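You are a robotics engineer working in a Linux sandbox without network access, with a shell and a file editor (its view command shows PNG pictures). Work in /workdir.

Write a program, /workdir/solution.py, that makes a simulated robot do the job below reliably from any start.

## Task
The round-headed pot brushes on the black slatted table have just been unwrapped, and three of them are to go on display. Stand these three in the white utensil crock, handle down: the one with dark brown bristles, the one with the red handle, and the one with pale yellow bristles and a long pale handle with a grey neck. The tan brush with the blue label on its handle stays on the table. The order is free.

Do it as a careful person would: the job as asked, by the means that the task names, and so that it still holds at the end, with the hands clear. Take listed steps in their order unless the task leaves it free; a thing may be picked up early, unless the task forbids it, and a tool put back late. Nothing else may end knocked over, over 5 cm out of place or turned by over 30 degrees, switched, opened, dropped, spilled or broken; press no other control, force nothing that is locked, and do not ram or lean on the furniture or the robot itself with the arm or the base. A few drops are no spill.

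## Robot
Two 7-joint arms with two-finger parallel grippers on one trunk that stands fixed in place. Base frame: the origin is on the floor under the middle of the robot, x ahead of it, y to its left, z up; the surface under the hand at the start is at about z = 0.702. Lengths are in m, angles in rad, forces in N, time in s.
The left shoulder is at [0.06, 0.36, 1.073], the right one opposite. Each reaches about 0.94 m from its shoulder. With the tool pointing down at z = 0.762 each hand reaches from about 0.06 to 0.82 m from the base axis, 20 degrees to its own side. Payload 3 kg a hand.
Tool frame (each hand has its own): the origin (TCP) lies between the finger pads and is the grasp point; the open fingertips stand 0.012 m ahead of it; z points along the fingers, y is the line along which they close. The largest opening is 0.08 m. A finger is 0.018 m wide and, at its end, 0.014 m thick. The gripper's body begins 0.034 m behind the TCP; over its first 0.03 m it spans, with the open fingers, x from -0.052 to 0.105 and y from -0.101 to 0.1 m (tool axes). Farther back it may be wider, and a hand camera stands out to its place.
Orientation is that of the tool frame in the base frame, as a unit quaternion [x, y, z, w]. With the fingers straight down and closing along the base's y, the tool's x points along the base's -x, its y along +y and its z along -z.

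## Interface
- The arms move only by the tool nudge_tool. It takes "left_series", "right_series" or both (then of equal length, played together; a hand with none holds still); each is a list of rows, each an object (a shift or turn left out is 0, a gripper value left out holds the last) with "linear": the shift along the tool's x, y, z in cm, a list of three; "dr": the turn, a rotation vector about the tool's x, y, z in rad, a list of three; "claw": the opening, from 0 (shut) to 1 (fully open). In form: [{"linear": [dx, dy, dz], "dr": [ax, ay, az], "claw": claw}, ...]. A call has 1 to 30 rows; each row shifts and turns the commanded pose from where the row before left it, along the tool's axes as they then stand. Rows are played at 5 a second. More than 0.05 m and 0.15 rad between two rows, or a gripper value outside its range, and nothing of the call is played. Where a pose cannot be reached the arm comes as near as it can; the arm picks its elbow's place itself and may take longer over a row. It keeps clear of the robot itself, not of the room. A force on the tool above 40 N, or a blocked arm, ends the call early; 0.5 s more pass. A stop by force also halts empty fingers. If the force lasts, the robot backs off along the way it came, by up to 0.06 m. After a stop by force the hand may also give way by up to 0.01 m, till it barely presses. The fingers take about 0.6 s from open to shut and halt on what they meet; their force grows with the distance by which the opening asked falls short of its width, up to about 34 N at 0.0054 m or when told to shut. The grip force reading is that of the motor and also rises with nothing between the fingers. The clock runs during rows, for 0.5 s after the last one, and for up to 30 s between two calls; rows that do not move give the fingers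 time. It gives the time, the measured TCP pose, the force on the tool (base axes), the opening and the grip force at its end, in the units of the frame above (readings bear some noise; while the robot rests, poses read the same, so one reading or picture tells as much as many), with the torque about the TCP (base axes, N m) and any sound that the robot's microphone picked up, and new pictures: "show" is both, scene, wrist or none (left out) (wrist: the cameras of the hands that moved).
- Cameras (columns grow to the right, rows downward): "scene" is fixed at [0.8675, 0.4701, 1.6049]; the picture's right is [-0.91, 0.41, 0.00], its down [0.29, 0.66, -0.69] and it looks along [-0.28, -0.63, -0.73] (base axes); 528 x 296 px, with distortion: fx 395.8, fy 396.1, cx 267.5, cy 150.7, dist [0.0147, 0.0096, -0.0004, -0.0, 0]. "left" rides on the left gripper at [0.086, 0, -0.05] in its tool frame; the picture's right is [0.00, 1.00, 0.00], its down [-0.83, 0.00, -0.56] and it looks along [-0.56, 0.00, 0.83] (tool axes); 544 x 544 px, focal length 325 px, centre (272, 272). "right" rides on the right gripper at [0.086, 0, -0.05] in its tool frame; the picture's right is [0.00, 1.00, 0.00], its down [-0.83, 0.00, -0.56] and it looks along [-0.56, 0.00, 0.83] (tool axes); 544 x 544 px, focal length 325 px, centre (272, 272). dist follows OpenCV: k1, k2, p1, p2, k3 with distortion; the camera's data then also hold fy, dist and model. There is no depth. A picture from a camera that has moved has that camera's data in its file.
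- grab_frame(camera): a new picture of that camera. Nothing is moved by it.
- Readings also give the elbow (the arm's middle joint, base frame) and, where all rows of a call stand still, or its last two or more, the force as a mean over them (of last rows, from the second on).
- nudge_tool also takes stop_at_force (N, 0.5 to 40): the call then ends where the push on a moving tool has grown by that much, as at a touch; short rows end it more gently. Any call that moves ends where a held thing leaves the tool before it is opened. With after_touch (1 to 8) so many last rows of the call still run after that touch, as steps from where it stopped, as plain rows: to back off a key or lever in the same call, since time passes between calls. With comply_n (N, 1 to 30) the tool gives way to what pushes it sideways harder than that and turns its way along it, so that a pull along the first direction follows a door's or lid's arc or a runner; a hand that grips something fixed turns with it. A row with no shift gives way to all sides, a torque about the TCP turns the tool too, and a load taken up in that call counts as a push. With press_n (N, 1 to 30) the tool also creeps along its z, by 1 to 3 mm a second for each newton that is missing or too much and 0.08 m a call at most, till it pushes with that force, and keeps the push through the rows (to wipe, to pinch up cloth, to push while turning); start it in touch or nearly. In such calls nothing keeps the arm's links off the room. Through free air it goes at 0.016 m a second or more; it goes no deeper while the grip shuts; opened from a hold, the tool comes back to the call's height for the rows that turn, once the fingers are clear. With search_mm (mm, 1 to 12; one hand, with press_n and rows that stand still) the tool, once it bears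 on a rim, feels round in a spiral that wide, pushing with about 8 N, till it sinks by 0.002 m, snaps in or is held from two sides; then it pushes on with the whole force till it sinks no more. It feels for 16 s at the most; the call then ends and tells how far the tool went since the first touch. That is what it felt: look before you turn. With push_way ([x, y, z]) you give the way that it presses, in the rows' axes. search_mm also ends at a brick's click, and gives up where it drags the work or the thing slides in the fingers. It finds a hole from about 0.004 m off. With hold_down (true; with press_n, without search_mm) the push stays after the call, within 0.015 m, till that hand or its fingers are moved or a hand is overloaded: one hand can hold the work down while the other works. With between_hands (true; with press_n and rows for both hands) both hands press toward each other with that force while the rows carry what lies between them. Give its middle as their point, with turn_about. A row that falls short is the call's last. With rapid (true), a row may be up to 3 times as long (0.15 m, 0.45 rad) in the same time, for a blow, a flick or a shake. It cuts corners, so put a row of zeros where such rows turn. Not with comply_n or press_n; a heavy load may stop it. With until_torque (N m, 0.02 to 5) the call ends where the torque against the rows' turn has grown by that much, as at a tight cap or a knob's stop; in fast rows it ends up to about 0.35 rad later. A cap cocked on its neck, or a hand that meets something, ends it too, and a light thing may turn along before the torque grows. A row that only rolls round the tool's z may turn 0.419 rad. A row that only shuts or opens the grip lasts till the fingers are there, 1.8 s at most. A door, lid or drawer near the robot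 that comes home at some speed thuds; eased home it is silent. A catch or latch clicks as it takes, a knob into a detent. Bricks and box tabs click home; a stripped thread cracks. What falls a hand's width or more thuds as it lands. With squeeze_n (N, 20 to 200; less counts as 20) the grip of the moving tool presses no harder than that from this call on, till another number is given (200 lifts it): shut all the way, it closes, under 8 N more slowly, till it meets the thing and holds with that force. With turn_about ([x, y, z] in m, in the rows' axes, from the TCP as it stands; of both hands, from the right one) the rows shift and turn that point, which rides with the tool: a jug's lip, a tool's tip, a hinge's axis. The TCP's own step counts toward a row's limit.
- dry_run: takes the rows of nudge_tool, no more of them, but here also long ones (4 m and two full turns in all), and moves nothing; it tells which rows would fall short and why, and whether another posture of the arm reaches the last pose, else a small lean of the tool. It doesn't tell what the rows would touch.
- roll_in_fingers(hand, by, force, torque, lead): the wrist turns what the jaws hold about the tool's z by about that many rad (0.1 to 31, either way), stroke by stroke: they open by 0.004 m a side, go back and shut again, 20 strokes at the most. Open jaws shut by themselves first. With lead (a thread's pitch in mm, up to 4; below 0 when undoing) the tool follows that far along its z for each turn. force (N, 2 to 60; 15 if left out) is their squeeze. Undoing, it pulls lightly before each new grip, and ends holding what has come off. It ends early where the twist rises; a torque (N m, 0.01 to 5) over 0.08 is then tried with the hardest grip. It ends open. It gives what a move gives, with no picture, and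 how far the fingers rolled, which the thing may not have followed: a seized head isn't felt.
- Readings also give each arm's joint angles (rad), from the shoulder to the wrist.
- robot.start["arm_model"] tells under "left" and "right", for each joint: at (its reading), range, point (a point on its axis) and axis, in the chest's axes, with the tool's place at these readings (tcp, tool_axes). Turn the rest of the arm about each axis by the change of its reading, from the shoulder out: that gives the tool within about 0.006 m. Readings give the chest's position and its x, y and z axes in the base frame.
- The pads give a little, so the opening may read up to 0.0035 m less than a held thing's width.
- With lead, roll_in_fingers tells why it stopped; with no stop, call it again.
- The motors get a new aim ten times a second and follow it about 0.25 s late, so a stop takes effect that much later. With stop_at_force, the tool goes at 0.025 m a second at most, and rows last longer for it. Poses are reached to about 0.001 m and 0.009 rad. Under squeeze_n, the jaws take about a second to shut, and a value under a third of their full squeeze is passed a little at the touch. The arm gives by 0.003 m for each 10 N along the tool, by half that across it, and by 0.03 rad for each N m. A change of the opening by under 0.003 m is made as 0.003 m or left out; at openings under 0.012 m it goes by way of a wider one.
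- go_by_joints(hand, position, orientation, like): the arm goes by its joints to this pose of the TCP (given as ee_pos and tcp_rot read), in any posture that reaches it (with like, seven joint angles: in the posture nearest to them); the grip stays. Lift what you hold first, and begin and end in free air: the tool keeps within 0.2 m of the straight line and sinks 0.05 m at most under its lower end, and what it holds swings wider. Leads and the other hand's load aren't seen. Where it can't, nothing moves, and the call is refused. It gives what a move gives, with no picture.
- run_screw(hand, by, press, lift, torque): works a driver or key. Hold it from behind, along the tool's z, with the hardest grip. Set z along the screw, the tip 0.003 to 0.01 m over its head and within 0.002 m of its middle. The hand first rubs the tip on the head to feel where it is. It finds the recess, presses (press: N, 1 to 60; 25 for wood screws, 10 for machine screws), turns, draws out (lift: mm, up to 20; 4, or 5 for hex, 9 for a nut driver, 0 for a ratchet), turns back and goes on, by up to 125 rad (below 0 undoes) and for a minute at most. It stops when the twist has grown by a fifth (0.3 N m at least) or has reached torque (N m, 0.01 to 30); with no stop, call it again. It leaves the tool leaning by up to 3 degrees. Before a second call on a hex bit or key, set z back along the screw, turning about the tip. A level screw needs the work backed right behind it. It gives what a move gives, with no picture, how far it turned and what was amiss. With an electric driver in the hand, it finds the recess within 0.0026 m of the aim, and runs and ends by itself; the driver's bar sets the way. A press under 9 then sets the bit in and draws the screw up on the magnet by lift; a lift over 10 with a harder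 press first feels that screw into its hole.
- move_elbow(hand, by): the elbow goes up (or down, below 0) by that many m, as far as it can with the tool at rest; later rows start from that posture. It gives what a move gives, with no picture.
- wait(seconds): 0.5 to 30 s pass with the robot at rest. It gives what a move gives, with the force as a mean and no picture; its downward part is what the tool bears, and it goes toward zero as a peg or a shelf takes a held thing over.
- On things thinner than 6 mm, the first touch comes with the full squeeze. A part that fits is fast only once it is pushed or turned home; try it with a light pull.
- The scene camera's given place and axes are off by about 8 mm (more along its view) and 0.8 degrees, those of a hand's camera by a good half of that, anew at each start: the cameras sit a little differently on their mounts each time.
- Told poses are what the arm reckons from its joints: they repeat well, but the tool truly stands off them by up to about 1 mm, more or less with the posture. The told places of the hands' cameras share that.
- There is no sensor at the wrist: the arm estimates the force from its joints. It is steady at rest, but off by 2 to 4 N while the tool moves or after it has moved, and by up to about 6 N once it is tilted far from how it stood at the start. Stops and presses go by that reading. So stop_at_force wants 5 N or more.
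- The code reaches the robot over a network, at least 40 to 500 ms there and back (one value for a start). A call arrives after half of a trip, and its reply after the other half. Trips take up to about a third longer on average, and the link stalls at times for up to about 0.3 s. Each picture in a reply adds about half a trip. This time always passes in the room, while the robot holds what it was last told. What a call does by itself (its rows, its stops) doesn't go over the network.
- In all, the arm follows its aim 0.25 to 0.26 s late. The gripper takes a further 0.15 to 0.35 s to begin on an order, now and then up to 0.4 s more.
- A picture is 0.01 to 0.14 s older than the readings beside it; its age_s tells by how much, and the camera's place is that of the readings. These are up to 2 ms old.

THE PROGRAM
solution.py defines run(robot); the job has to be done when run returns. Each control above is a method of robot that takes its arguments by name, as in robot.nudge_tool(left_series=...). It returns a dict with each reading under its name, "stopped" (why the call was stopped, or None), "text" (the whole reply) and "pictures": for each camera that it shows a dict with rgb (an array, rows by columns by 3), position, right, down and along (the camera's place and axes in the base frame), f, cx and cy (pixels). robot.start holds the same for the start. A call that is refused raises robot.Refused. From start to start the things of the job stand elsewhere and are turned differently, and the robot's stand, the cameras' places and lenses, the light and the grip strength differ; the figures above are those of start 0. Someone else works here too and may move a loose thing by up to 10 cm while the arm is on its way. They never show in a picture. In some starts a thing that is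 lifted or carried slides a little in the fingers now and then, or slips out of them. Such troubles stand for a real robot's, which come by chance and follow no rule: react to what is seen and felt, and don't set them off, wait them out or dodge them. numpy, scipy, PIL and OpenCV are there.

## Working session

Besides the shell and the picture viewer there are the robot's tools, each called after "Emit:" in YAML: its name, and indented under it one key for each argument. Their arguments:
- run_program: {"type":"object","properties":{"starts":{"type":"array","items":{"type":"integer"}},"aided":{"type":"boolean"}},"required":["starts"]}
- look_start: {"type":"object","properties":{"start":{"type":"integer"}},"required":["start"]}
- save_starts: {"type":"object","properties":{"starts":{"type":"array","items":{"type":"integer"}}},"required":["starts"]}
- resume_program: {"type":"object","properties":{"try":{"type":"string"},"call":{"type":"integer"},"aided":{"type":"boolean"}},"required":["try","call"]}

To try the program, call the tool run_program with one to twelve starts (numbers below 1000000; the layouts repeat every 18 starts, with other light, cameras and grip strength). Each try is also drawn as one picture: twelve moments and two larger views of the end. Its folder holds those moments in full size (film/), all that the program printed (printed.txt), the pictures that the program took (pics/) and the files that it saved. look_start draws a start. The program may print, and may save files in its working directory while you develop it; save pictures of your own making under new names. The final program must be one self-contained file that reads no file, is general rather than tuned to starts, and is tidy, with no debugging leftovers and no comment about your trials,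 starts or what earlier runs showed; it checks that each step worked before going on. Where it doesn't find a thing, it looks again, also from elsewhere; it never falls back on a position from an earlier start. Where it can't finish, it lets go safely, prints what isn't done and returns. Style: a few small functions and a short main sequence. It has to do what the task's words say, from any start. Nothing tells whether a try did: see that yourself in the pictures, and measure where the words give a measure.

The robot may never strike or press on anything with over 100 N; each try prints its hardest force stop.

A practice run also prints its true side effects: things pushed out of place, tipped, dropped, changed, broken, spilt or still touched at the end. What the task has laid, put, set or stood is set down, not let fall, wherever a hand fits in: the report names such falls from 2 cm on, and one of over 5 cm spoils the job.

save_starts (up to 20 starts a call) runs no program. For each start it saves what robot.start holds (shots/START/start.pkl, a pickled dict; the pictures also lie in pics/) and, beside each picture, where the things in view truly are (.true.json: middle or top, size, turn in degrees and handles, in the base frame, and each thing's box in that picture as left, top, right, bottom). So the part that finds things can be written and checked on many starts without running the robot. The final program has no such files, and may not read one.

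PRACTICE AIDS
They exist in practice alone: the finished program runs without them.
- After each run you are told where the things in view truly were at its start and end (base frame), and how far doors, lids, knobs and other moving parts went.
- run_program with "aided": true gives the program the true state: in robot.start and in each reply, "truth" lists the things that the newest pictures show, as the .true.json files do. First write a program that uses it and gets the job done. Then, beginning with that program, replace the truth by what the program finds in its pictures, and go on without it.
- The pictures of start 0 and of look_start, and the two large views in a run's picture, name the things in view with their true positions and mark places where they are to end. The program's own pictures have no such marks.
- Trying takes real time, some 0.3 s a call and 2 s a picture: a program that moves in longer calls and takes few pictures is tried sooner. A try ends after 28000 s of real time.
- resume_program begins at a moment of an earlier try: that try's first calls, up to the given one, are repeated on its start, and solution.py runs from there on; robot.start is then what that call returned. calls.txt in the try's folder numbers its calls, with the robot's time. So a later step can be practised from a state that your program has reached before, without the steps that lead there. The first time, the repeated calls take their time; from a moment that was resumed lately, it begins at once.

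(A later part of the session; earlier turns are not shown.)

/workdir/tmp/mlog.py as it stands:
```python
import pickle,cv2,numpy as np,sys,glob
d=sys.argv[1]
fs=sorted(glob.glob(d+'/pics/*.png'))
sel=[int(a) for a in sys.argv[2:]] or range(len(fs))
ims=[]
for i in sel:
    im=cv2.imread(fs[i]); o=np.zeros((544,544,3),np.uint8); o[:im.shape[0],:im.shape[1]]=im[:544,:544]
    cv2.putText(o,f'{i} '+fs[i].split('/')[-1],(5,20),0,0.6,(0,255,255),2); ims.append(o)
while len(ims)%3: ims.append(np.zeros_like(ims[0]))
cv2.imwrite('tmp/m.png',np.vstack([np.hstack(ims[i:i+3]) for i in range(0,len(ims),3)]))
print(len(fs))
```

Emit:
run_program:
  starts: [0]
  aided: true

```text
start 0: the program ran to its end; ended at 152 s after 102 calls; force stops 0; side effects: none; picture: runs/003_start0/film.png
truly, at the start (base frame, m): coir pot brush middle [0.827, -0.029, 0.746], turned 16.0 degrees; utensil crock middle [0.476, -0.051, 0.782], turned -22.0 degrees; nylon pot brush middle [0.798, -0.102, 0.739], turned 4.0 degrees; red-handled pot brush middle [0.806, -0.049, 0.716], turned 21.0 degrees; sauce ladle sleeve middle [0.649, -0.335, 0.709]
truly, at the end (base frame, m): coir pot brush middle [0.479, -0.03, 0.8], turned 139.0 degrees; utensil crock middle [0.476, -0.051, 0.782], turned -22.0 degrees; nylon pot brush middle [0.442, -0.071, 0.839], turned -137.0 degrees; red-handled pot brush middle [0.507, -0.069, 0.826], turned -31.0 degrees; sauce ladle sleeve middle [0.649, -0.335, 0.709]; flat brush sleeve middle [0.728, -0.4, 0.71]
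0.033], 'yaw': 89.0, 'tilt': 45, 'foot_top_z': [0.851, 1.041]}
claw right 0.06 0.0595 0.1 [-3.5, 2.0, 0.2] None 128.0
go right [ 0.6201 -0.201   0.9936] err [ 0.0002 -0.0003  0.    ] 0.0032 stop None F [-1.7, 1.1, 2.3] w 0.0595 t 129.2 q [-1.244  1.442  1.564  2.121 -0.808  0.906 -0.953]
    {'name': 'red-handled pot brush', 'centre': [0.621, -0.104, 0.946], 'size': [0.235, 0.08, 0.033], 'yaw': 89.0, 'tilt': 45, 'foot_top_z': [0.851, 1.041]}
go right [ 0.55 -0.35  1.1 ] err [ 0.0005  0.0004 -0.0003] 0.0049 stop None F [-3.0, -0.5, 1.4] w 0.0595 t 132.9 q [-1.756  0.614  1.969  2.178 -0.585  1.279  0.473]
go left [ 0.62   -0.05    1.1673] err [0.0004 0.0008 0.0004] 0.0072 stop None F [0.0, 1.3, 0.5] w 0.0326 t 135.9 q [ 0.803  0.71  -0.37   0.778  0.246  1.836  1.599]
go left [ 0.5404 -0.0882  1.1261] err [-0.0007  0.0003  0.0006] 0.0066 stop None F [-0.4, 2.6, 0.4] w 0.0326 t 137.1 q [ 1.004  0.463 -0.358  1.285  0.182  1.581  1.698]
go left [ 0.5178 -0.0751  0.9593] err [ 0.0004 -0.0003 -0.0009] 0.0052 stop None F [-0.1, -0.2, 0.0] w 0.0326 t 144.7 q [ 1.058  0.473 -0.354  1.712  0.208  1.141  1.669]
go left [ 0.5121 -0.0719  0.9179] err [ 0.0005 -0.      0.0058] 0.0077 stop stopped in row 14 (left hand): the force on the tool changed by as much as was asked; the commanded pose now lies on the row's line, as far along as the tool got F [0.3, 1.2, -0.1] w 0.0326 t 148.3 q [ 1.054  0.503 -0.342  1.759  0.218  1.072  1.67 ]
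[ 0.4837 -0.0541  0.709 ]
    {'name': 'red-handled pot brush', 'centre': [0.5, -0.064, 0.827], 'size': [0.235, 0.08, 0.033], 'yaw': -26.0, 'tilt': 99, 'foot_top_z': [0.709, 0.946]}
claw left 0.045 0.0445 0.1 [0.2, 1.2, -0.3] None 150.0
go left [ 0.5126 -0.0719  1.0737] err [ 0.0003  0.0011 -0.0005] 0.0 stop None F [-0.6, 1.0, -0.5] w 0.0445 t 151.4 q [ 1.051  0.349 -0.354  1.588  0.145  1.384  1.721]
    {'name': 'coir pot brush', 'centre': [0.479, -0.03, 0.8], 'size': [0.175, 0.08, 0.033], 'yaw': 139.0, 'tilt': 84, 'foot_top_z': [0.707, 0.892]}
    {'name': 'nylon pot brush', 'centre': [0.442, -0.071, 0.839], 'size': [0.269, 0.08, 0.033], 'yaw': -137.0, 'tilt': 109, 'foot_top_z': [0.706, 0.971]}
    {'name': 'red-handled pot brush', 'centre': [0.507, -0.069, 0.826], 'size': [0.235, 0.08, 0.033], 'yaw': -31.0, 'tilt': 102, 'foot_top_z': [0.708, 0.944]}
    {'name': 'flat brush sleeve', 'centre': [0.728, -0.4, 0.71], 'corners': [[0.812, -0.387, 0.702], [0.647, -0.375, 0.704], [0.644, -0.388, 0.704], [0.8, -0.446, 0.712]], 'top_z': 0.725}
```

```bash
cd /workdir; cut -c1-260 runs/003_start0/printed.txt | grep -v -E "^(left_|right_|chest|clock)" | head -64; python3 tmp/mlog.py runs/003_start0 3 4 5 6 7 8 9 10 11 12 13 14
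```

```text
coir (array([ 0.3316,  1.2635,  0.1341,  0.992 , -0.2415,  0.6388,  0.2353]), True)
go right [ 0.7144 -0.0637  0.98  ] err [-0.0008  0.0001  0.0004] 0.005 stop None F [-2.3, 0.6, 2.2] w 0.0364 t 2.2 q [ 0.274  0.492  0.178  1.703 -0.182  0.705  0.25 ]
go right [ 0.7946 -0.0392  0.7846] err [0.0011 0.0011 0.0003] 0.002 stop None F [-2.4, 1.0, 1.5] w 0.0364 t 4.0 q [ 0.333  1.093  0.119  1.183 -0.218  0.618  0.241]
go right [ 0.8064 -0.0356  0.7382] err [-0.0006 -0.0005 -0.0012] 0.002 stop None F [-2.5, 0.3, 2.7] w 0.0364 t 6.6 q [ 0.344  1.251  0.112  1.011 -0.215  0.627  0.229]
claw right 0 0.0187 34.4 [-2.2, 0.5, 2.3] None 8.3
go right [ 0.7871 -0.0415  0.8135] err [ 0.0005 -0.0001 -0.0009] 0.0077 stop None F [-2.5, 0.0, 0.6] w 0.0187 t 9.7 q [ 0.325  1.002  0.124  1.272 -0.209  0.623  0.239]
    {'name': 'coir pot brush', 'centre': [0.809, -0.036, 0.823], 'size': [0.175, 0.08, 0.033], 'yaw': 15.0, 'tilt': 10, 'foot_top_z': [0.792, 0.855]}
go right [ 0.6959 -0.0694  0.95  ] err [-0.0004 -0.0001  0.0001] 0.0042 stop None F [-2.0, 0.0, 2.3] w 0.0187 t 11.7 q [ 0.291  0.475  0.154  1.815 -0.188  0.602  0.267]
go left [0.62  0.049 1.099] err [-0.0002  0.0006  0.    ] 0.0054 stop None F [-2.2, 2.6, -0.4] w 0.0799 t 13.7 q [ 0.298  0.154  0.056  1.932  0.922  0.974 -0.162]
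go right [ 0.6198 -0.1055  0.9465] err [ 0.0001 -0.0005  0.0006] 0.0049 stop None F [-2.7, -0.2, 0.2] w 0.0187 t 16.8 q [-0.836  0.761  1.204  2.147  0.173  0.49  -1.541]
    {'name': 'coir pot brush', 'centre': [0.621, -0.093, 0.967], 'size': [0.175, 0.08, 0.033], 'yaw': 88.0, 'tilt': 41, 'foot_top_z': [0.897, 1.037]}
go left [ 0.62   -0.0076  1.0424] err [-0.0003  0.0002 -0.0003] 0.0029 stop None F [-1.0, 1.8, 1.0] w 0.0799 t 18.2 q [ 0.356  0.281  0.112  1.906  0.977  0.831 -0.188]
go left [ 0.62   -0.0344  1.0156] err [0.0008 0.0002 0.0007] 0.0067 stop None F [-1.2, 2.1, 0.7] w 0.0799 t 20.6 q [ 0.384  0.351  0.136  1.876  1.004  0.761 -0.195]
left joints allow a turn about the tool's z of: [3.491, -2.269]
claw left 0 0.0326 33.9 [-1.2, 1.9, 0.6] None 22.1
    {'name': 'coir pot brush', 'centre': [0.621, -0.093, 0.967], 'size': [0.175, 0.08, 0.033], 'yaw': 89.0, 'tilt': 41, 'foot_top_z': [0.897, 1.036]}
claw right 0.06 0.0602 0.0 [-2.2, 0.3, 0.8] None 24.2
go right [ 0.6197 -0.1772  1.0166] err [-0.0001  0.0004 -0.0003] 0.006 stop None F [-2.0, 0.4, 0.6] w 0.0602 t 25.4 q [-1.133  0.668  1.393  2.154  0.201  0.707 -1.566]
    {'name': 'coir pot brush', 'centre': [0.621, -0.092, 0.965], 'size': [0.175, 0.08, 0.033], 'yaw': 89.0, 'tilt': 42, 'foot_top_z': [0.894, 1.035]}
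go right [ 0.55 -0.35  1.1 ] err [-0.0005 -0.0005  0.0012] 0.0072 stop None F [0.1, 0.8, 0.6] w 0.0602 t 29.1 q [-2.271  0.284  2.353  2.206 -0.223  1.148  0.199]
go left [ 0.62   -0.05    1.1085] err [-0.0007  0.0004  0.0001] 0.0091 stop None F [-0.5, 0.6, 0.2] w 0.0323 t 31.0 q [ 0.641  0.393 -0.045  1.457  0.133  1.216  0.553]
go left [ 0.476  -0.0109  1.0686] err [ 0.0007 -0.0011  0.0003] 0.008 stop None F [-0.1, 1.8, 1.0] w 0.0323 t 33.2 q [ 0.696 -0.009  0.003  2.108  0.133  0.958  0.634]
go left [ 0.476  -0.0336  0.9018] err [-0.0002  0.0005  0.0001] 0.0051 stop None F [-1.6, 1.5, 0.0] w 0.0323 t 40.8 q [0.702 0.281 0.044 2.203 0.159 0.576 0.609]
go left [ 0.476  -0.0392  0.8602] err [0.0003 0.002  0.0141] 0.0051 stop stopped in row 12 (left hand): the force on the tool changed by as much as was asked; the commanded pose now lies on the row's line, as far along as the tool got F [-1.3, 1.2, 1.2] w 0.03
[ 0.4763 -0.0581  0.7171]
    {'name': 'coir pot brush', 'centre': [0.476, -0.051, 0.799], 'size': [0.175, 0.08, 0.033], 'yaw': 80.0, 'tilt': 80, 'foot_top_z': [0.709, 0.89]}
claw left 0.045 0.0452 0.0 [-1.1, 0.7, 0.4] None 46.1
go left [ 0.4752 -0.0367  1.0243] err [ 0.0002  0.0007 -0.0003] 0.0 stop None F [0.6, 2.1, -1.3] w 0.0452 t 47.5 q [0.737 0.084 0.003 2.115 0.127 0.857 0.663]
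    {'name': 'coir pot brush', 'centre': [0.475, -0.04, 0.798], 'size': [0.175, 0.08, 0.033], 'yaw': 84.0, 'tilt': 73, 'foot_top_z': [0.709, 0.887]}
    {'name': 'nylon pot brush', 'centre': [0.798, -0.102, 0.739], 'size': [0.269, 0.08, 0.033], 'yaw': 3.0, 'tilt': 19, 'foot_top_z': [0.683, 0.795]}
    {'name': 'red-handled pot brush', 'centre': [0.803, -0.041, 0.716], 'size': [0.235, 0.08, 0.033], 'yaw': 20.0, 'tilt': 3, 'foot_top_z': [0.694, 0.738]}
    {'name': 'flat brush sleeve', 'centre': [0.728, -0.4, 0.71], 'corners': [[0.812, -0.387, 0.702], [0.647, -0.375, 0.704], [0.644, -0.388, 0.704], [0.8, -0.446, 0.712]], 'top_z': 0.725}
nylon (array([-2.4535, -1.2189,  2.6424,  1.1881,  0.6117,  0.6549,  0.0336]), True)
go right [ 0.7027 -0.1082  0.98  ] err [ 0.0003 -0.0015  0.0009] 0.0026 stop None F [-2.8, -0.5, 0.4] w 0.0364 t 51.5 q [-0.44   0.663  0.977  1.749 -0.805  0.904  0.806]
go right [ 0.7889 -0.104   0.7884] err [ 0.     -0.0002 -0.0008] 0.004 stop None F [-1.1, 0.3, 0.9] w 0.0364 t 53.4 q [-0.15   1.159  0.709  1.292 -0.991  0.806  0.775]
go right [ 0.7997 -0.1035  0.7416] err [ 0.0007  0.001  -0.0002] 0.0083 stop None F [-2.2, 0.6, 1.9] w 0.0364 t 56.8 q [-0.084  1.278  0.66   1.155 -0.995  0.778  0.756]
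claw right 0 0.0153 34.0 [-2.4, 1.1, 1.8] None 58.5
go right [ 0.7821 -0.1044  0.8176] err [ 0.0002 -0.0007  0.0006] 0.0041 stop None F [-0.9, 1.1, -0.2] w 0.0153 t 59.9 q [-0.18   1.087  0.737  1.354 -0.976  0.833  0.784]
    {'name': 'nylon pot brush', 'centre': [0.78, -0.106, 0.816], 'size': [0.269, 0.08, 0.033], 'yaw': 3.0, 'tilt': 17, 'foot_top_z': [0.762, 0.87]}
go right [ 0.6832 -0.1091  0.95  ] err [ 0.006   0.0012 -0.0092] 0.0045 stop None F [-1.5, 1.6, 1.4] w 0.0153 t 63.3 q [-0.672  1.267  1.491  1.766 -1.482  1.325  1.051]
go left [0.62  0.049 1.099] err [-0.1433 -0.0847 -0.0741] 0.6533 stop None F [-0.4, 1.5, -0.4] w 0.0799 t 64.5 q [0.735 0.086 0.003 2.112 0.129 0.859 0.661]
go right [ 0.619  -0.1167  0.9358] err [-0.      0.0001 -0.0001] 0.0038 stop None F [-3.4, 1.2, 0.9] w 0.0153 t 68.1 q [-1.04   1.459  1.442  2.084 -0.977  0.763 -0.81 ]
    {'name': 'nylon pot brush', 'centre': [0.62, -0.118, 0.932], 'size': [0.269, 0.08, 0.033], 'yaw': 90.0, 'tilt': 47, 'foot_top_z': [0.819, 1.045]}
go left [ 0.62   -0.0076  1.0424] err [0.0001 0.0002 0.0004] 0.0067 stop None F [-2.1, 2.3, -0.2] w 0.0799 t 70.3 q [ 0.44   0.278  0.021  1.906  1.012  0.843 -0.208]
go left [ 0.62   -0.0344  1.0156] err [-0.0004 -0.0006 -0.001 ] 0.0045 stop None F [-1.8, 2.8, 0.8] w 0.0799 t 72.5 q [ 0.464  0.351  0.045  1.871  1.033  0.789 -0.211]
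left joints allow a turn about the tool's z of: [3.491, -2.269]
claw left 0 0.033 33.6 [-2.3, 3.2, 0.9] None 74.5
    {'name': 'nylon pot brush', 'centre': [0.62, -0.117, 0.931], 'size': [0.269, 0.08, 0.033], 'yaw': 89.0, 'tilt': 46, 'foot_top_z': [0.823, 1.039]}
claw right 0.06 0.0595 0.1 [-3.4, -0.5, 1.0] None 76.6
go right [ 0.6189 -0.1879  1.0057] err [-0.0001 -0.0002 -0.0002] 0.0034 stop None F [-2.3, 0.2, 1.0] w 0.0595 t 77.9 q [-1.213  1.438  1.597  2.114 -0.862  0.935 -0.88 ]
    {'name': 'nylon pot brush', 'centre': [0.62, -0.118, 0.931], 'size': [0.269, 0.08, 0.033], 'yaw': 89.0, 'tilt': 46, 'foot_top_z': [0.823, 1.039]}
go right [ 0.55 -0.35  1.1 ] err [ 0.0012 -0.0005  0.    ] 0.004 stop None F [-0.1, 0.3, 1.5] w 0.0595 t 81.6 q [-1.716  0.663  1.95   2.169 -0.632  1.311  0.508]
go left [ 0.62   -0.05    1.2005] err [0.0001 0.0009 0.0011] 0.0065 stop None F [-0.3, 0.3, -0.3] w 0.033 t 84.5 q [ 0.707  0.454 -0.047  1.119 -0.126  1.529 -0.29 ]
go left [ 0.4109 -0.0966  1.1589] err [-0.0006  0.0013 -0.0018] 0.0057 stop None F [1.2, 1.0, -0.7] w 0.033 t 86.5 q [ 0.874  0.035  0.093  1.808 -0.164  1.299  0.047]
go left [ 0.4323 -0.0816  0.9921] err [ 0.0002 -0.0003  0.0004] 0.0049 stop None F [-0.2, 1.0, 0.6] w 0.0326 t 94.0 q [ 0.918  0.173 -0.01   2.063 -0.197  0.908  0.065]
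go left [ 0.4376 -0.0779  0.9507] err [-0.0002 -0.0003  0.0092] 0.0063 stop stopped in row 14 (left hand): the force on the tool changed by as much as was asked; the commanded pose now lies on the row's line, as far along as the tool got F [-0.1, 1.2, 1.0] w 0
[ 0.4693 -0.0549  0.7125]
    {'name': 'nylon pot brush', 'centre': [0.453, -0.068, 0.844], 'size': [0.269, 0.08, 0.033], 'yaw': -142.0, 'tilt': 99, 'foot_top_z': [0.709, 0.98]}
claw left 0.045 0.0445 0.0 [-0.1, 0.9, 0.7] None 99.2
go left [ 0.4374 -0.0783  1.1099] err [-0.0004  0.0002 -0.0001] 0.0023 stop None F [0.3, 1.0, 0.0] w 0.0445 t 100.6 q [ 0.892  0.061  0.016  1.897 -0.171  1.183  0.017]
    {'name': 'coir pot brush', 'centre': [0.482, -0.037, 0.798], 'size': [0.175, 0.08, 0.033], 'yaw': 113.0, 'tilt': 76, 'foot_top_z': [0.706, 0.891]}
    {'name': 'nylon pot brush', 'centre': [0.442, -0.072, 0.839], 'size': [0.269, 0.08, 0.033], 'yaw': -142.0, 'tilt': 108, 'foot_top_z': [0.705, 0.973]}
    {'name': 'red-handled pot brush', 'centre': [0.803, -0.041, 0.716], 'size': [0.235, 0.08, 0.033], 'yaw': 20.0, 'tilt': 3, 'foot_top_z': [0.694, 0.738]}
    {'name': 'flat brush sleeve', 'centre': [0.728, -0.4, 0.71], 'corners': [[0.812, -0.387, 0.702], [0.647, -0.375, 0.704], [0.644, -0.388, 0.704], [0.8, -0.446, 0.712]], 'top_z': 0.725}
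45
```

View /workdir/tmp/m.png

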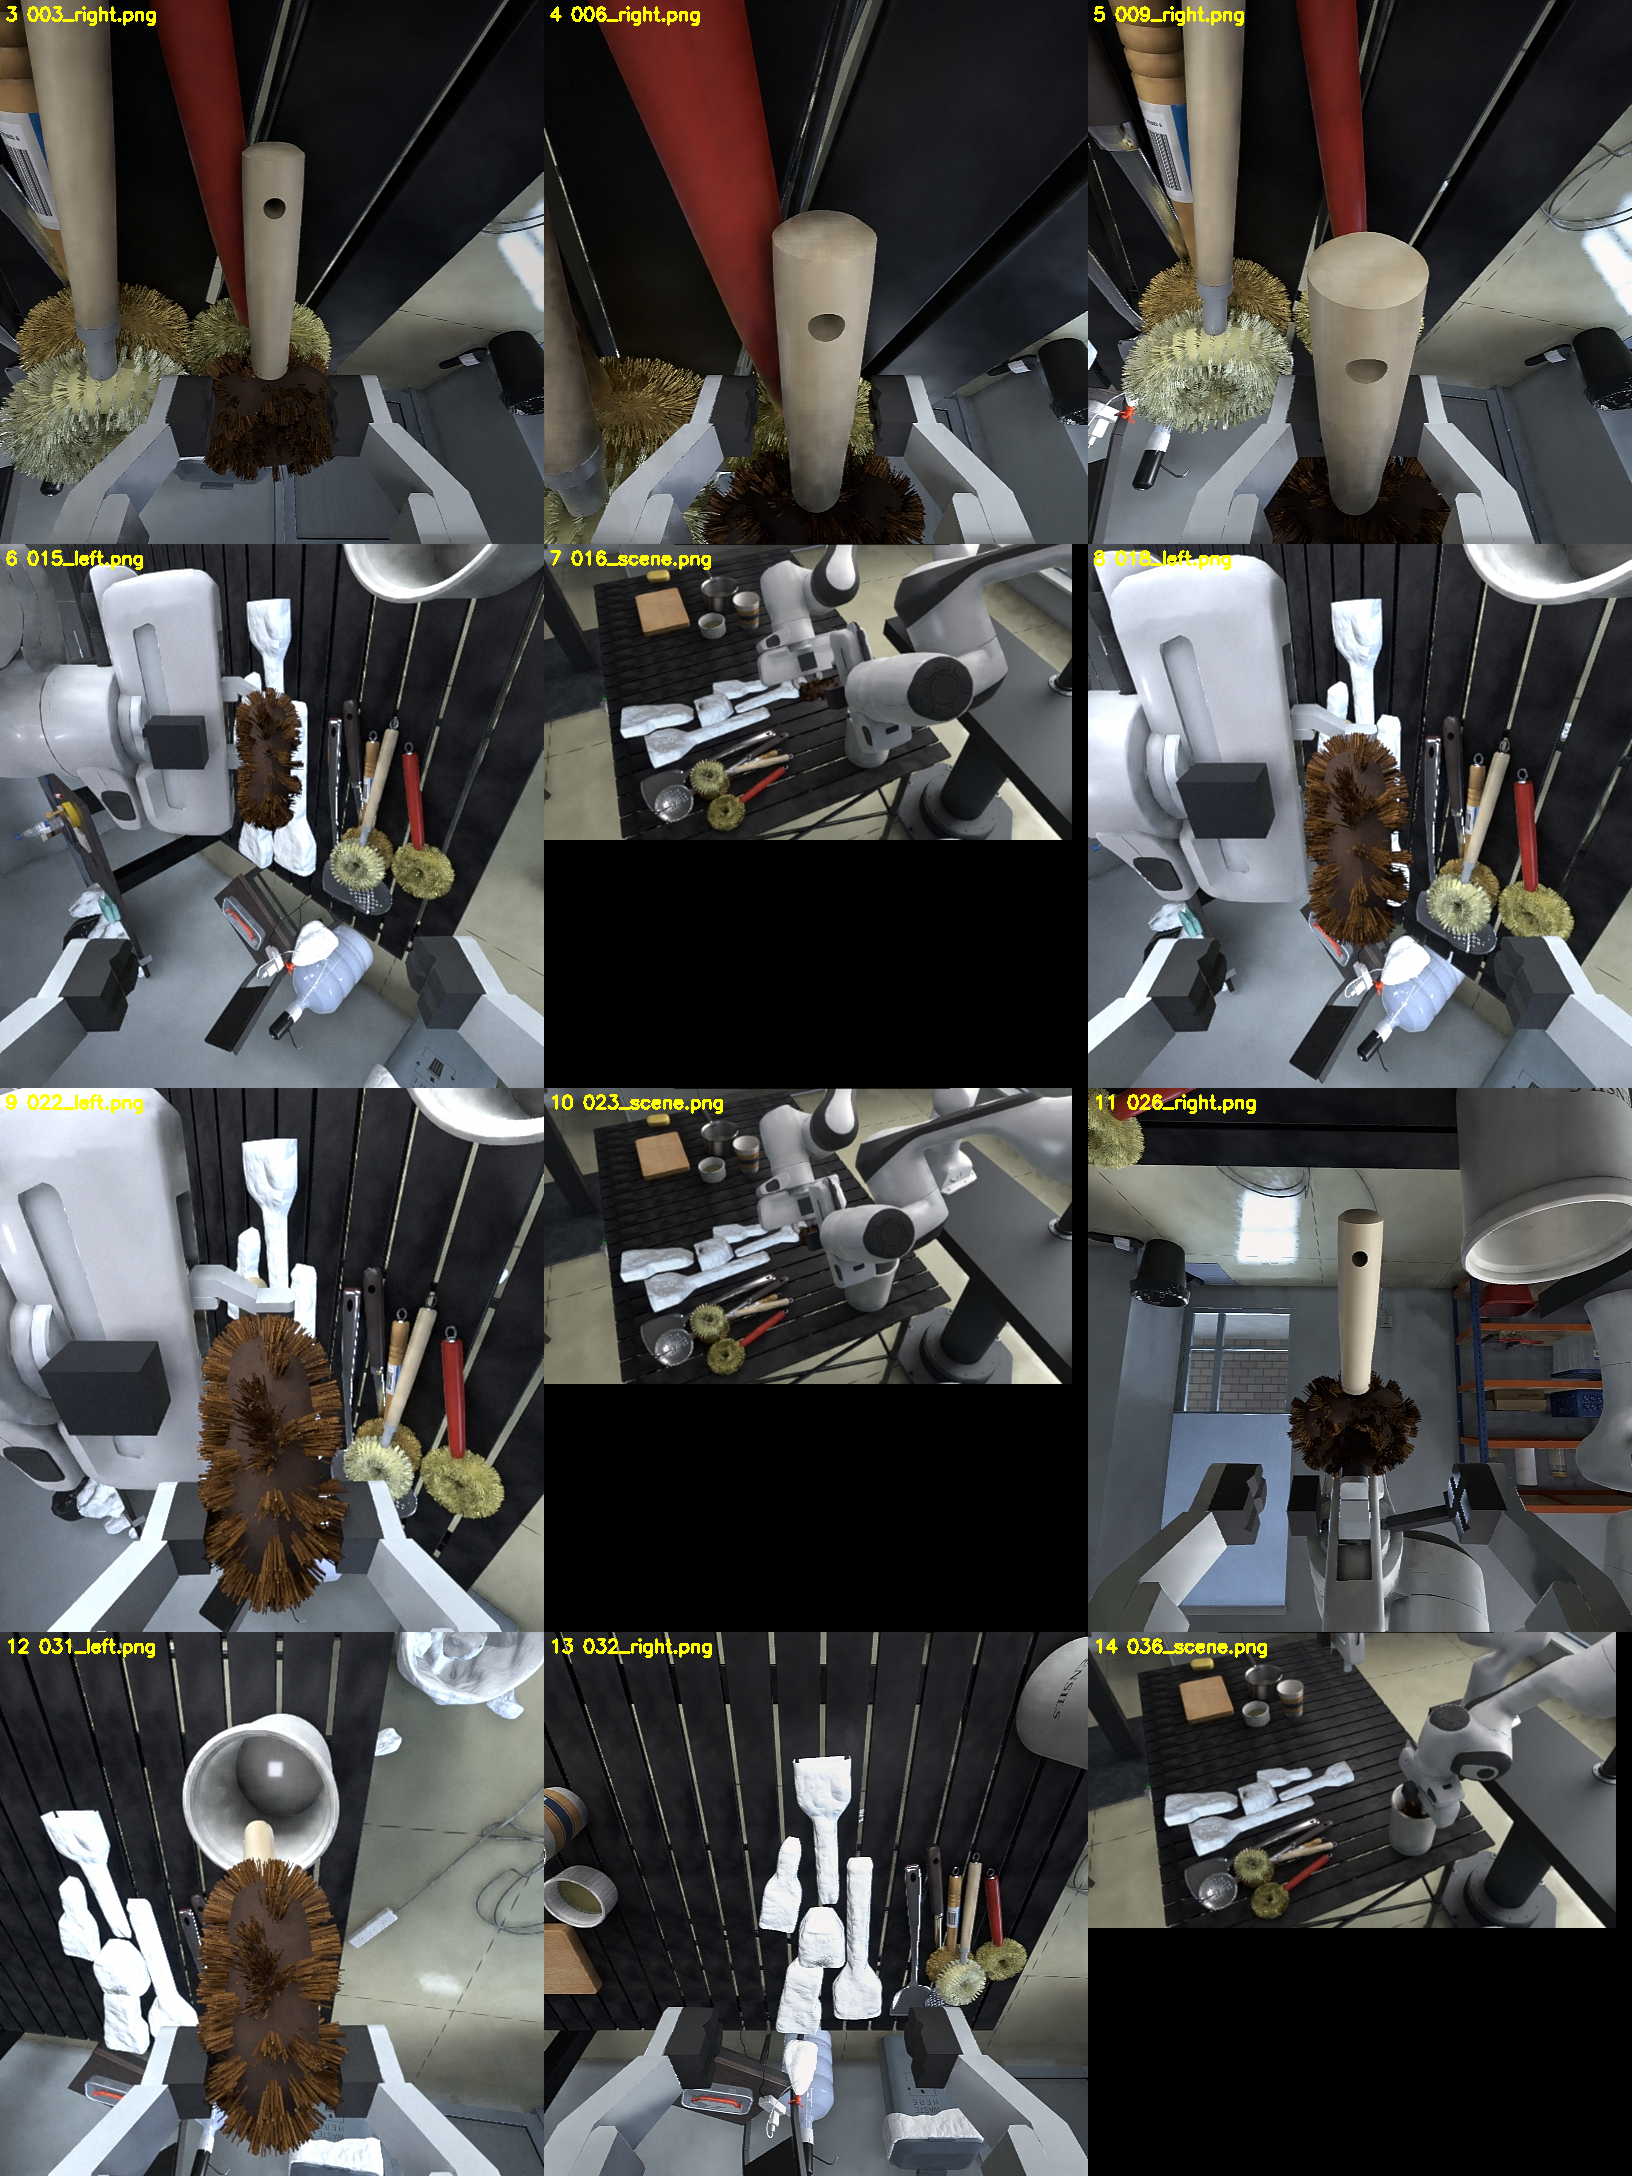

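View /workdir/runs/003_start0/film.png

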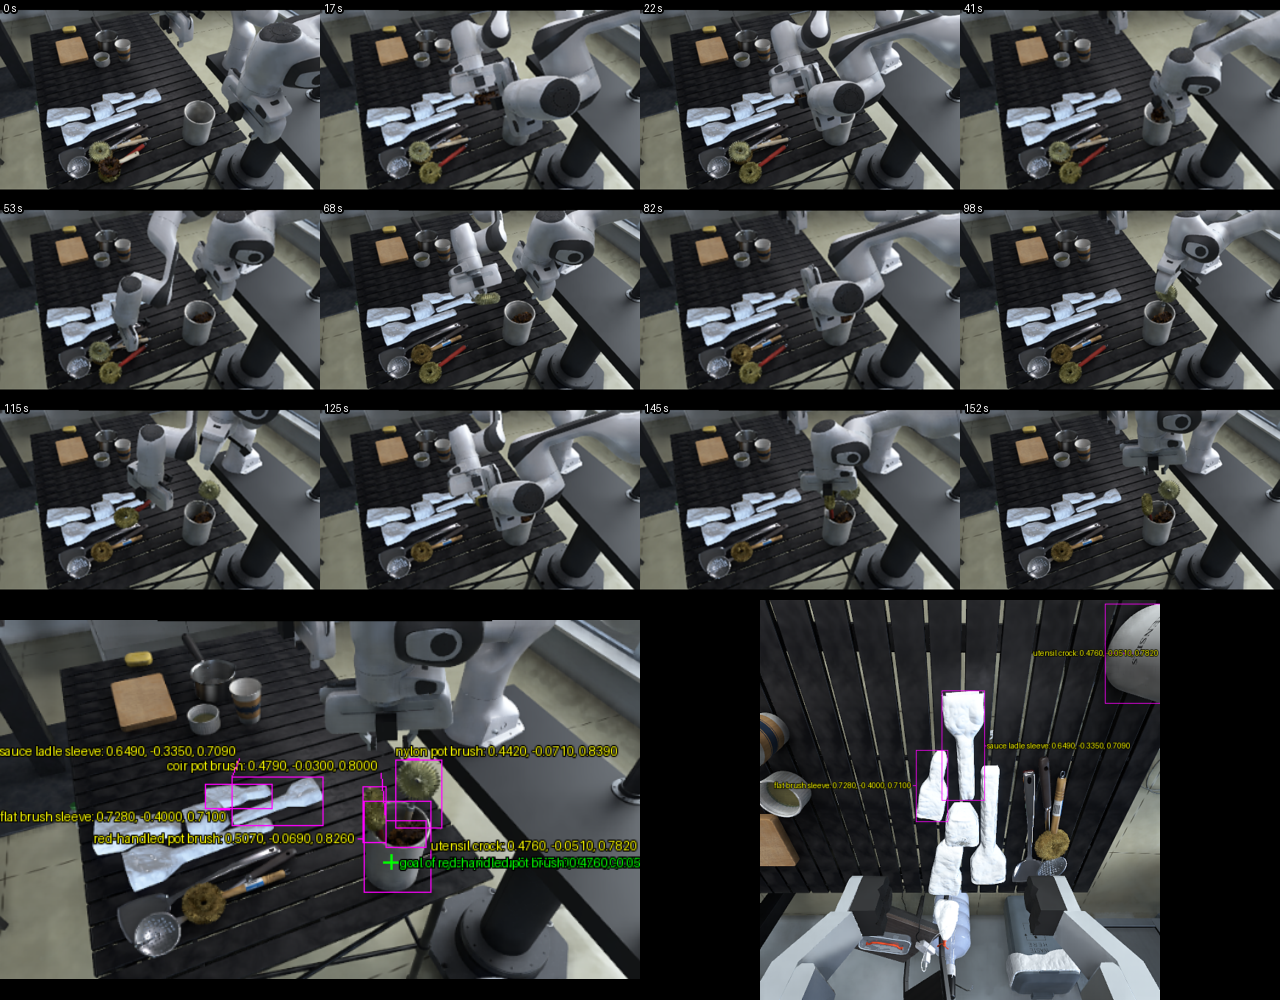

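```bash
cd /workdir; grep -E "^claw" runs/003_start0/printed.txt | cut -c1-60; cat > tmp/gt.py <<'E'
import json,pickle,numpy as np,cv2
from scipy.spatial.transform import Rotation as Rot
def unit(v): return v/np.linalg.norm(v)
H0={'coir':([0.7514,-0.0524,0.7212],[0.8778,-0.0138,0.7555]),'nylon':([0.6881,-0.1089,0.7142],[0.8912,-0.0991,0.7604]),
'red':([0.7147,-0.0855,0.7128],[0.878,-0.022,0.719]),'sisal':([0.7108,-0.1311,0.7157],[0.886,-0.104,0.727])}
def truth(s):
    T={}
    for c in ['scene','left','right']:
        for t in json.load(open(f'/workdir/shots/{s}/pics/000_{c}.true.json'))['things']: T[t['name']]=t
    return T
def heap(s):
    T=truth(s%18); t=T['coir pot brush']
    R=Rot.from_euler('z',t['yaw']-16,degrees=True).as_matrix()
    return {k:[R@(np.array(p)-[0.827,-0.029,0.746])+t['centre'] for p in v] for k,v in H0.items()},np.array(T['utensil crock']['centre'])
def proj(p,X):
    d=np.asarray(X)-p['position'];z=d@p['along'];x=d@p['right']/z;y=d@p['down']/z
    if 'dist' in p:
        r=x*x+y*y;k=1+p['dist'][0]*r+p['dist'][1]*r*r;x=x*k;y=y*k
    return np.stack([p['cx']+p['f']*x,p['cy']+p.get('fy',p['f'])*y],-1)
E
cat > tmp/col.py <<'E'
import sys;sys.path.insert(0,'tmp')
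from gt import *
ims=[];fs=[]
for s in range(18):
    d=pickle.load(open(f'shots/{s}/start.pkl','rb'));H,c=heap(s)
    row=[]
    for cam in ['left','right','scene']:
        p=d['pictures'][cam]
        m=(H['coir'][0]+H['nylon'][1])/2
        g=np.stack(np.meshgrid(np.arange(-.13,.13,.0015)+m[0],np.arange(-.13,.13,.0015)+m[1],indexing='ij'),-1)
        uv=proj(p,np.concatenate([g,np.full(g.shape[:2]+(1,),0.735)],-1)).astype(np.float32)
        row.append(cv2.remap(p['rgb'],uv[...,0],uv[...,1],cv2.INTER_LINEAR)[:173,:173])
    ims.append(np.hstack(row))
    fs.append(np.hstack([d['pictures'][c]['rgb'][360:544,20:524:] for c in ['left']]))
cv2.imwrite('tmp/m.png',np.vstack([np.hstack(ims[i:i+3]) for i in range(0,18,3)])[...,::-1])
cv2.imwrite('tmp/f.png',np.vstack([np.hstack(fs[i:i+3]) for i in range(0,18,3)])[...,::-1])
E
python3 tmp/col.py
```

```text
claw right 0 0.0187 34.4 [-2.2, 0.5, 2.3] None 8.3
claw left 0 0.0326 33.9 [-1.2, 1.9, 0.6] None 22.1
claw right 0.06 0.0602 0.0 [-2.2, 0.3, 0.8] None 24.2
claw left 0.045 0.0452 0.0 [-1.1, 0.7, 0.4] None 46.1
claw right 0 0.0153 34.0 [-2.4, 1.1, 1.8] None 58.5
claw left 0 0.033 33.6 [-2.3, 3.2, 0.9] None 74.5
claw right 0.06 0.0595 0.1 [-3.4, -0.5, 1.0] None 76.6
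claw left 0.045 0.0445 0.0 [-0.1, 0.9, 0.7] None 99.2
claw right 0 0.018 34.2 [-0.6, 0.5, 0.0] None 110.0
claw left 0 0.0326 34.0 [-1.1, 3.0, -0.2] None 125.4
claw right 0.06 0.0595 0.1 [-3.5, 2.0, 0.2] None 128.0
claw left 0.045 0.0445 0.1 [0.2, 1.2, -0.3] None 150.0
```

View /workdir/tmp/m.png

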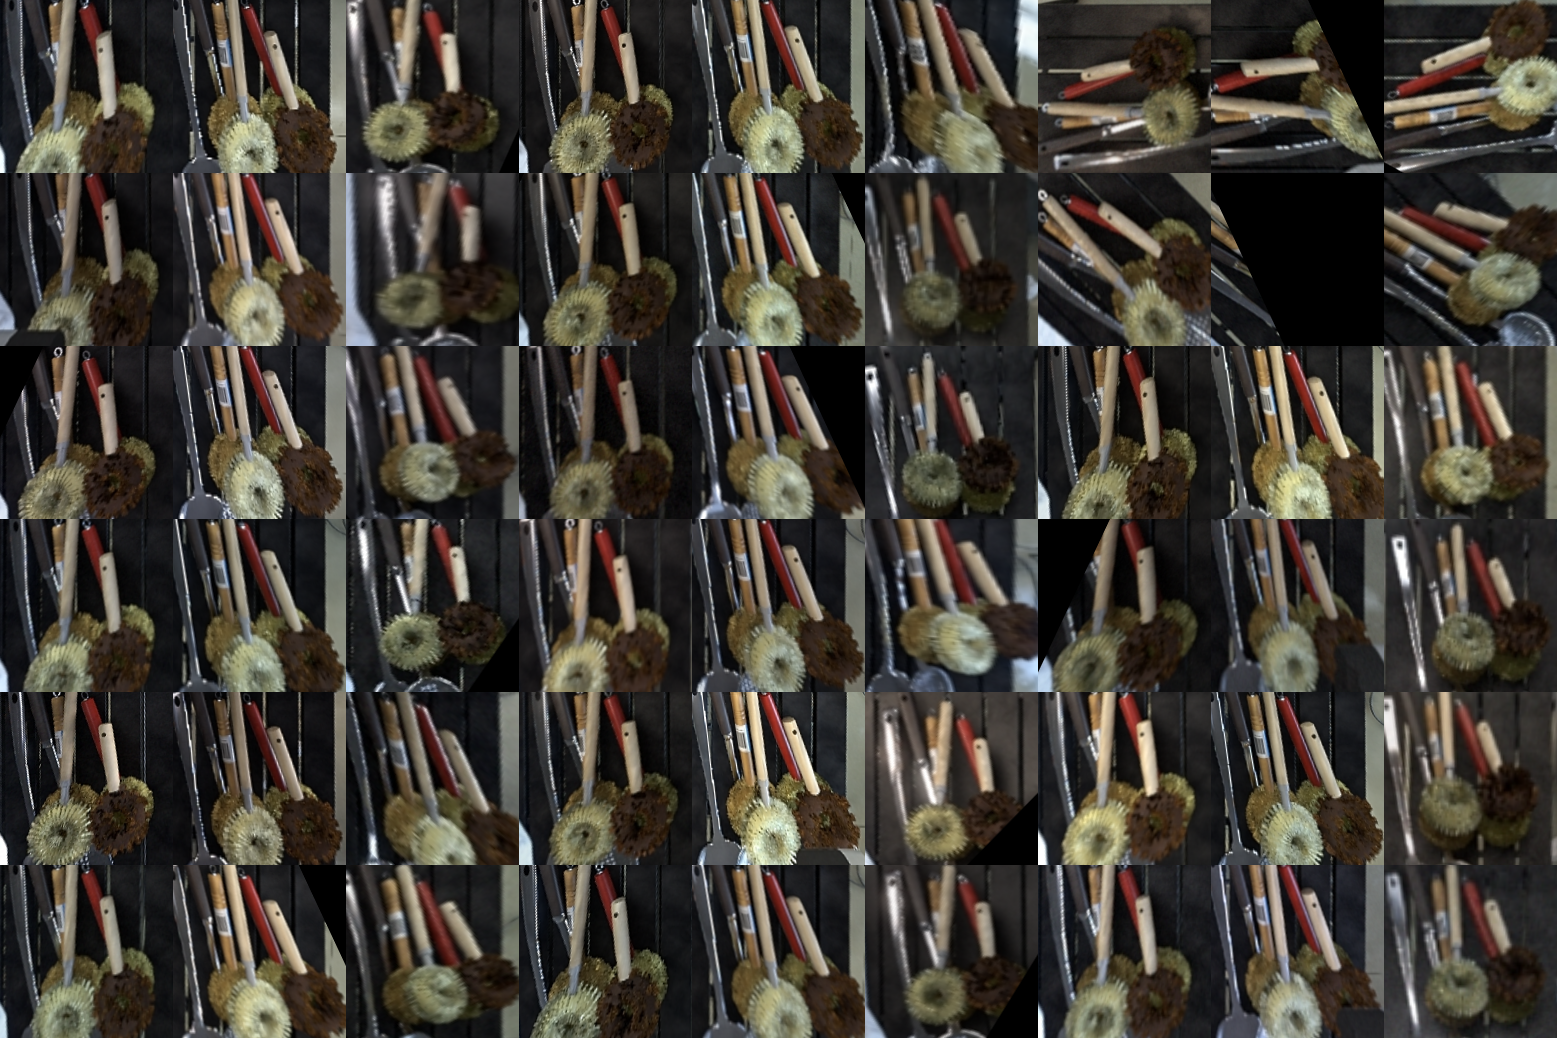

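View /workdir/tmp/f.png

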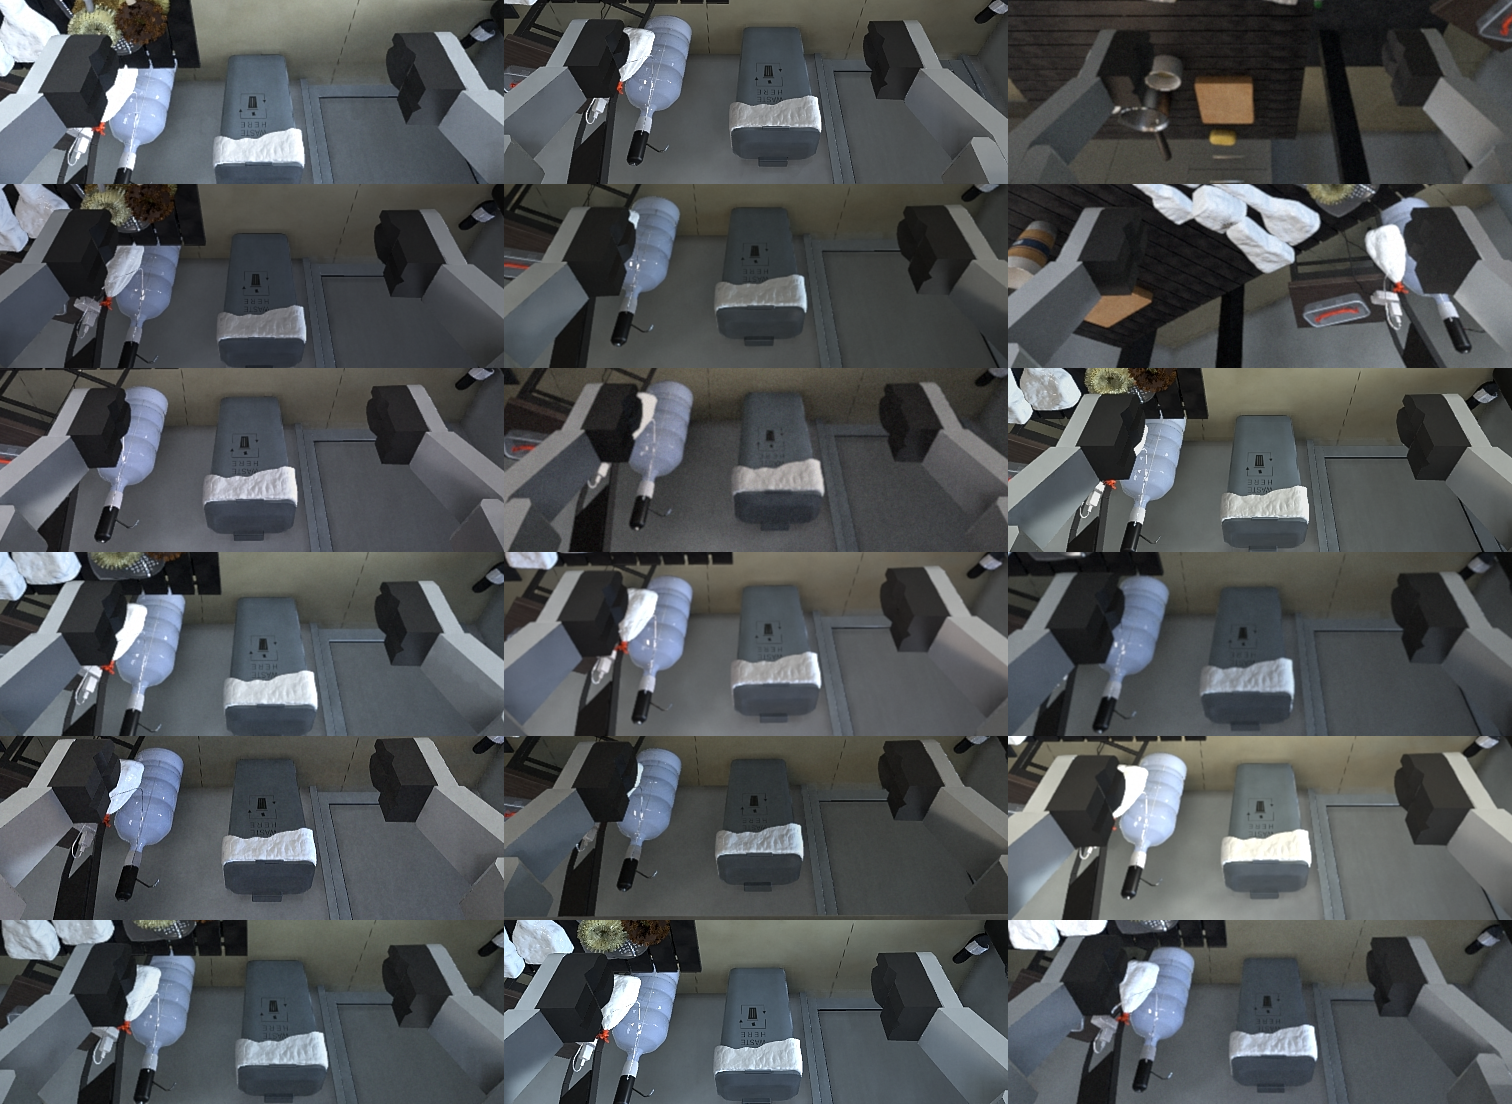

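```bash
cd /workdir; cat > tmp/z.py <<'E'
import pickle,cv2,numpy as np
def crop(s,c,x0,y0,x1,y1,k):
    d=pickle.load(open(f'shots/{s}/start.pkl','rb'))
    im=d['pictures'][c]['rgb'][y0:y1,x0:x1]
    im=(255*(im/255.)**0.6).astype(np.uint8)
    im=cv2.resize(im,None,fx=k,fy=k,interpolation=cv2.INTER_CUBIC)
    for x in range(x0,x1,20): cv2.putText(im,str(x),((x-x0)*k,12),0,0.4,(255,255,0),1);cv2.line(im,((x-x0)*k,12),((x-x0)*k,20),(255,255,0))
    for y in range(y0,y1,20): cv2.putText(im,str(y),(10,(y-y0)*k+4),0,0.4,(255,255,0),1);cv2.line(im,(0,(y-y0)*k),(8,(y-y0)*k),(255,255,0))
    return im
m=np.hstack([crop(12,'left',0,360,180,544,4),crop(12,'left',364,360,544,544,4)])
cv2.imwrite('tmp/z.png',m[...,::-1])
E
python3 tmp/z.py
```

```text
(no output)
```

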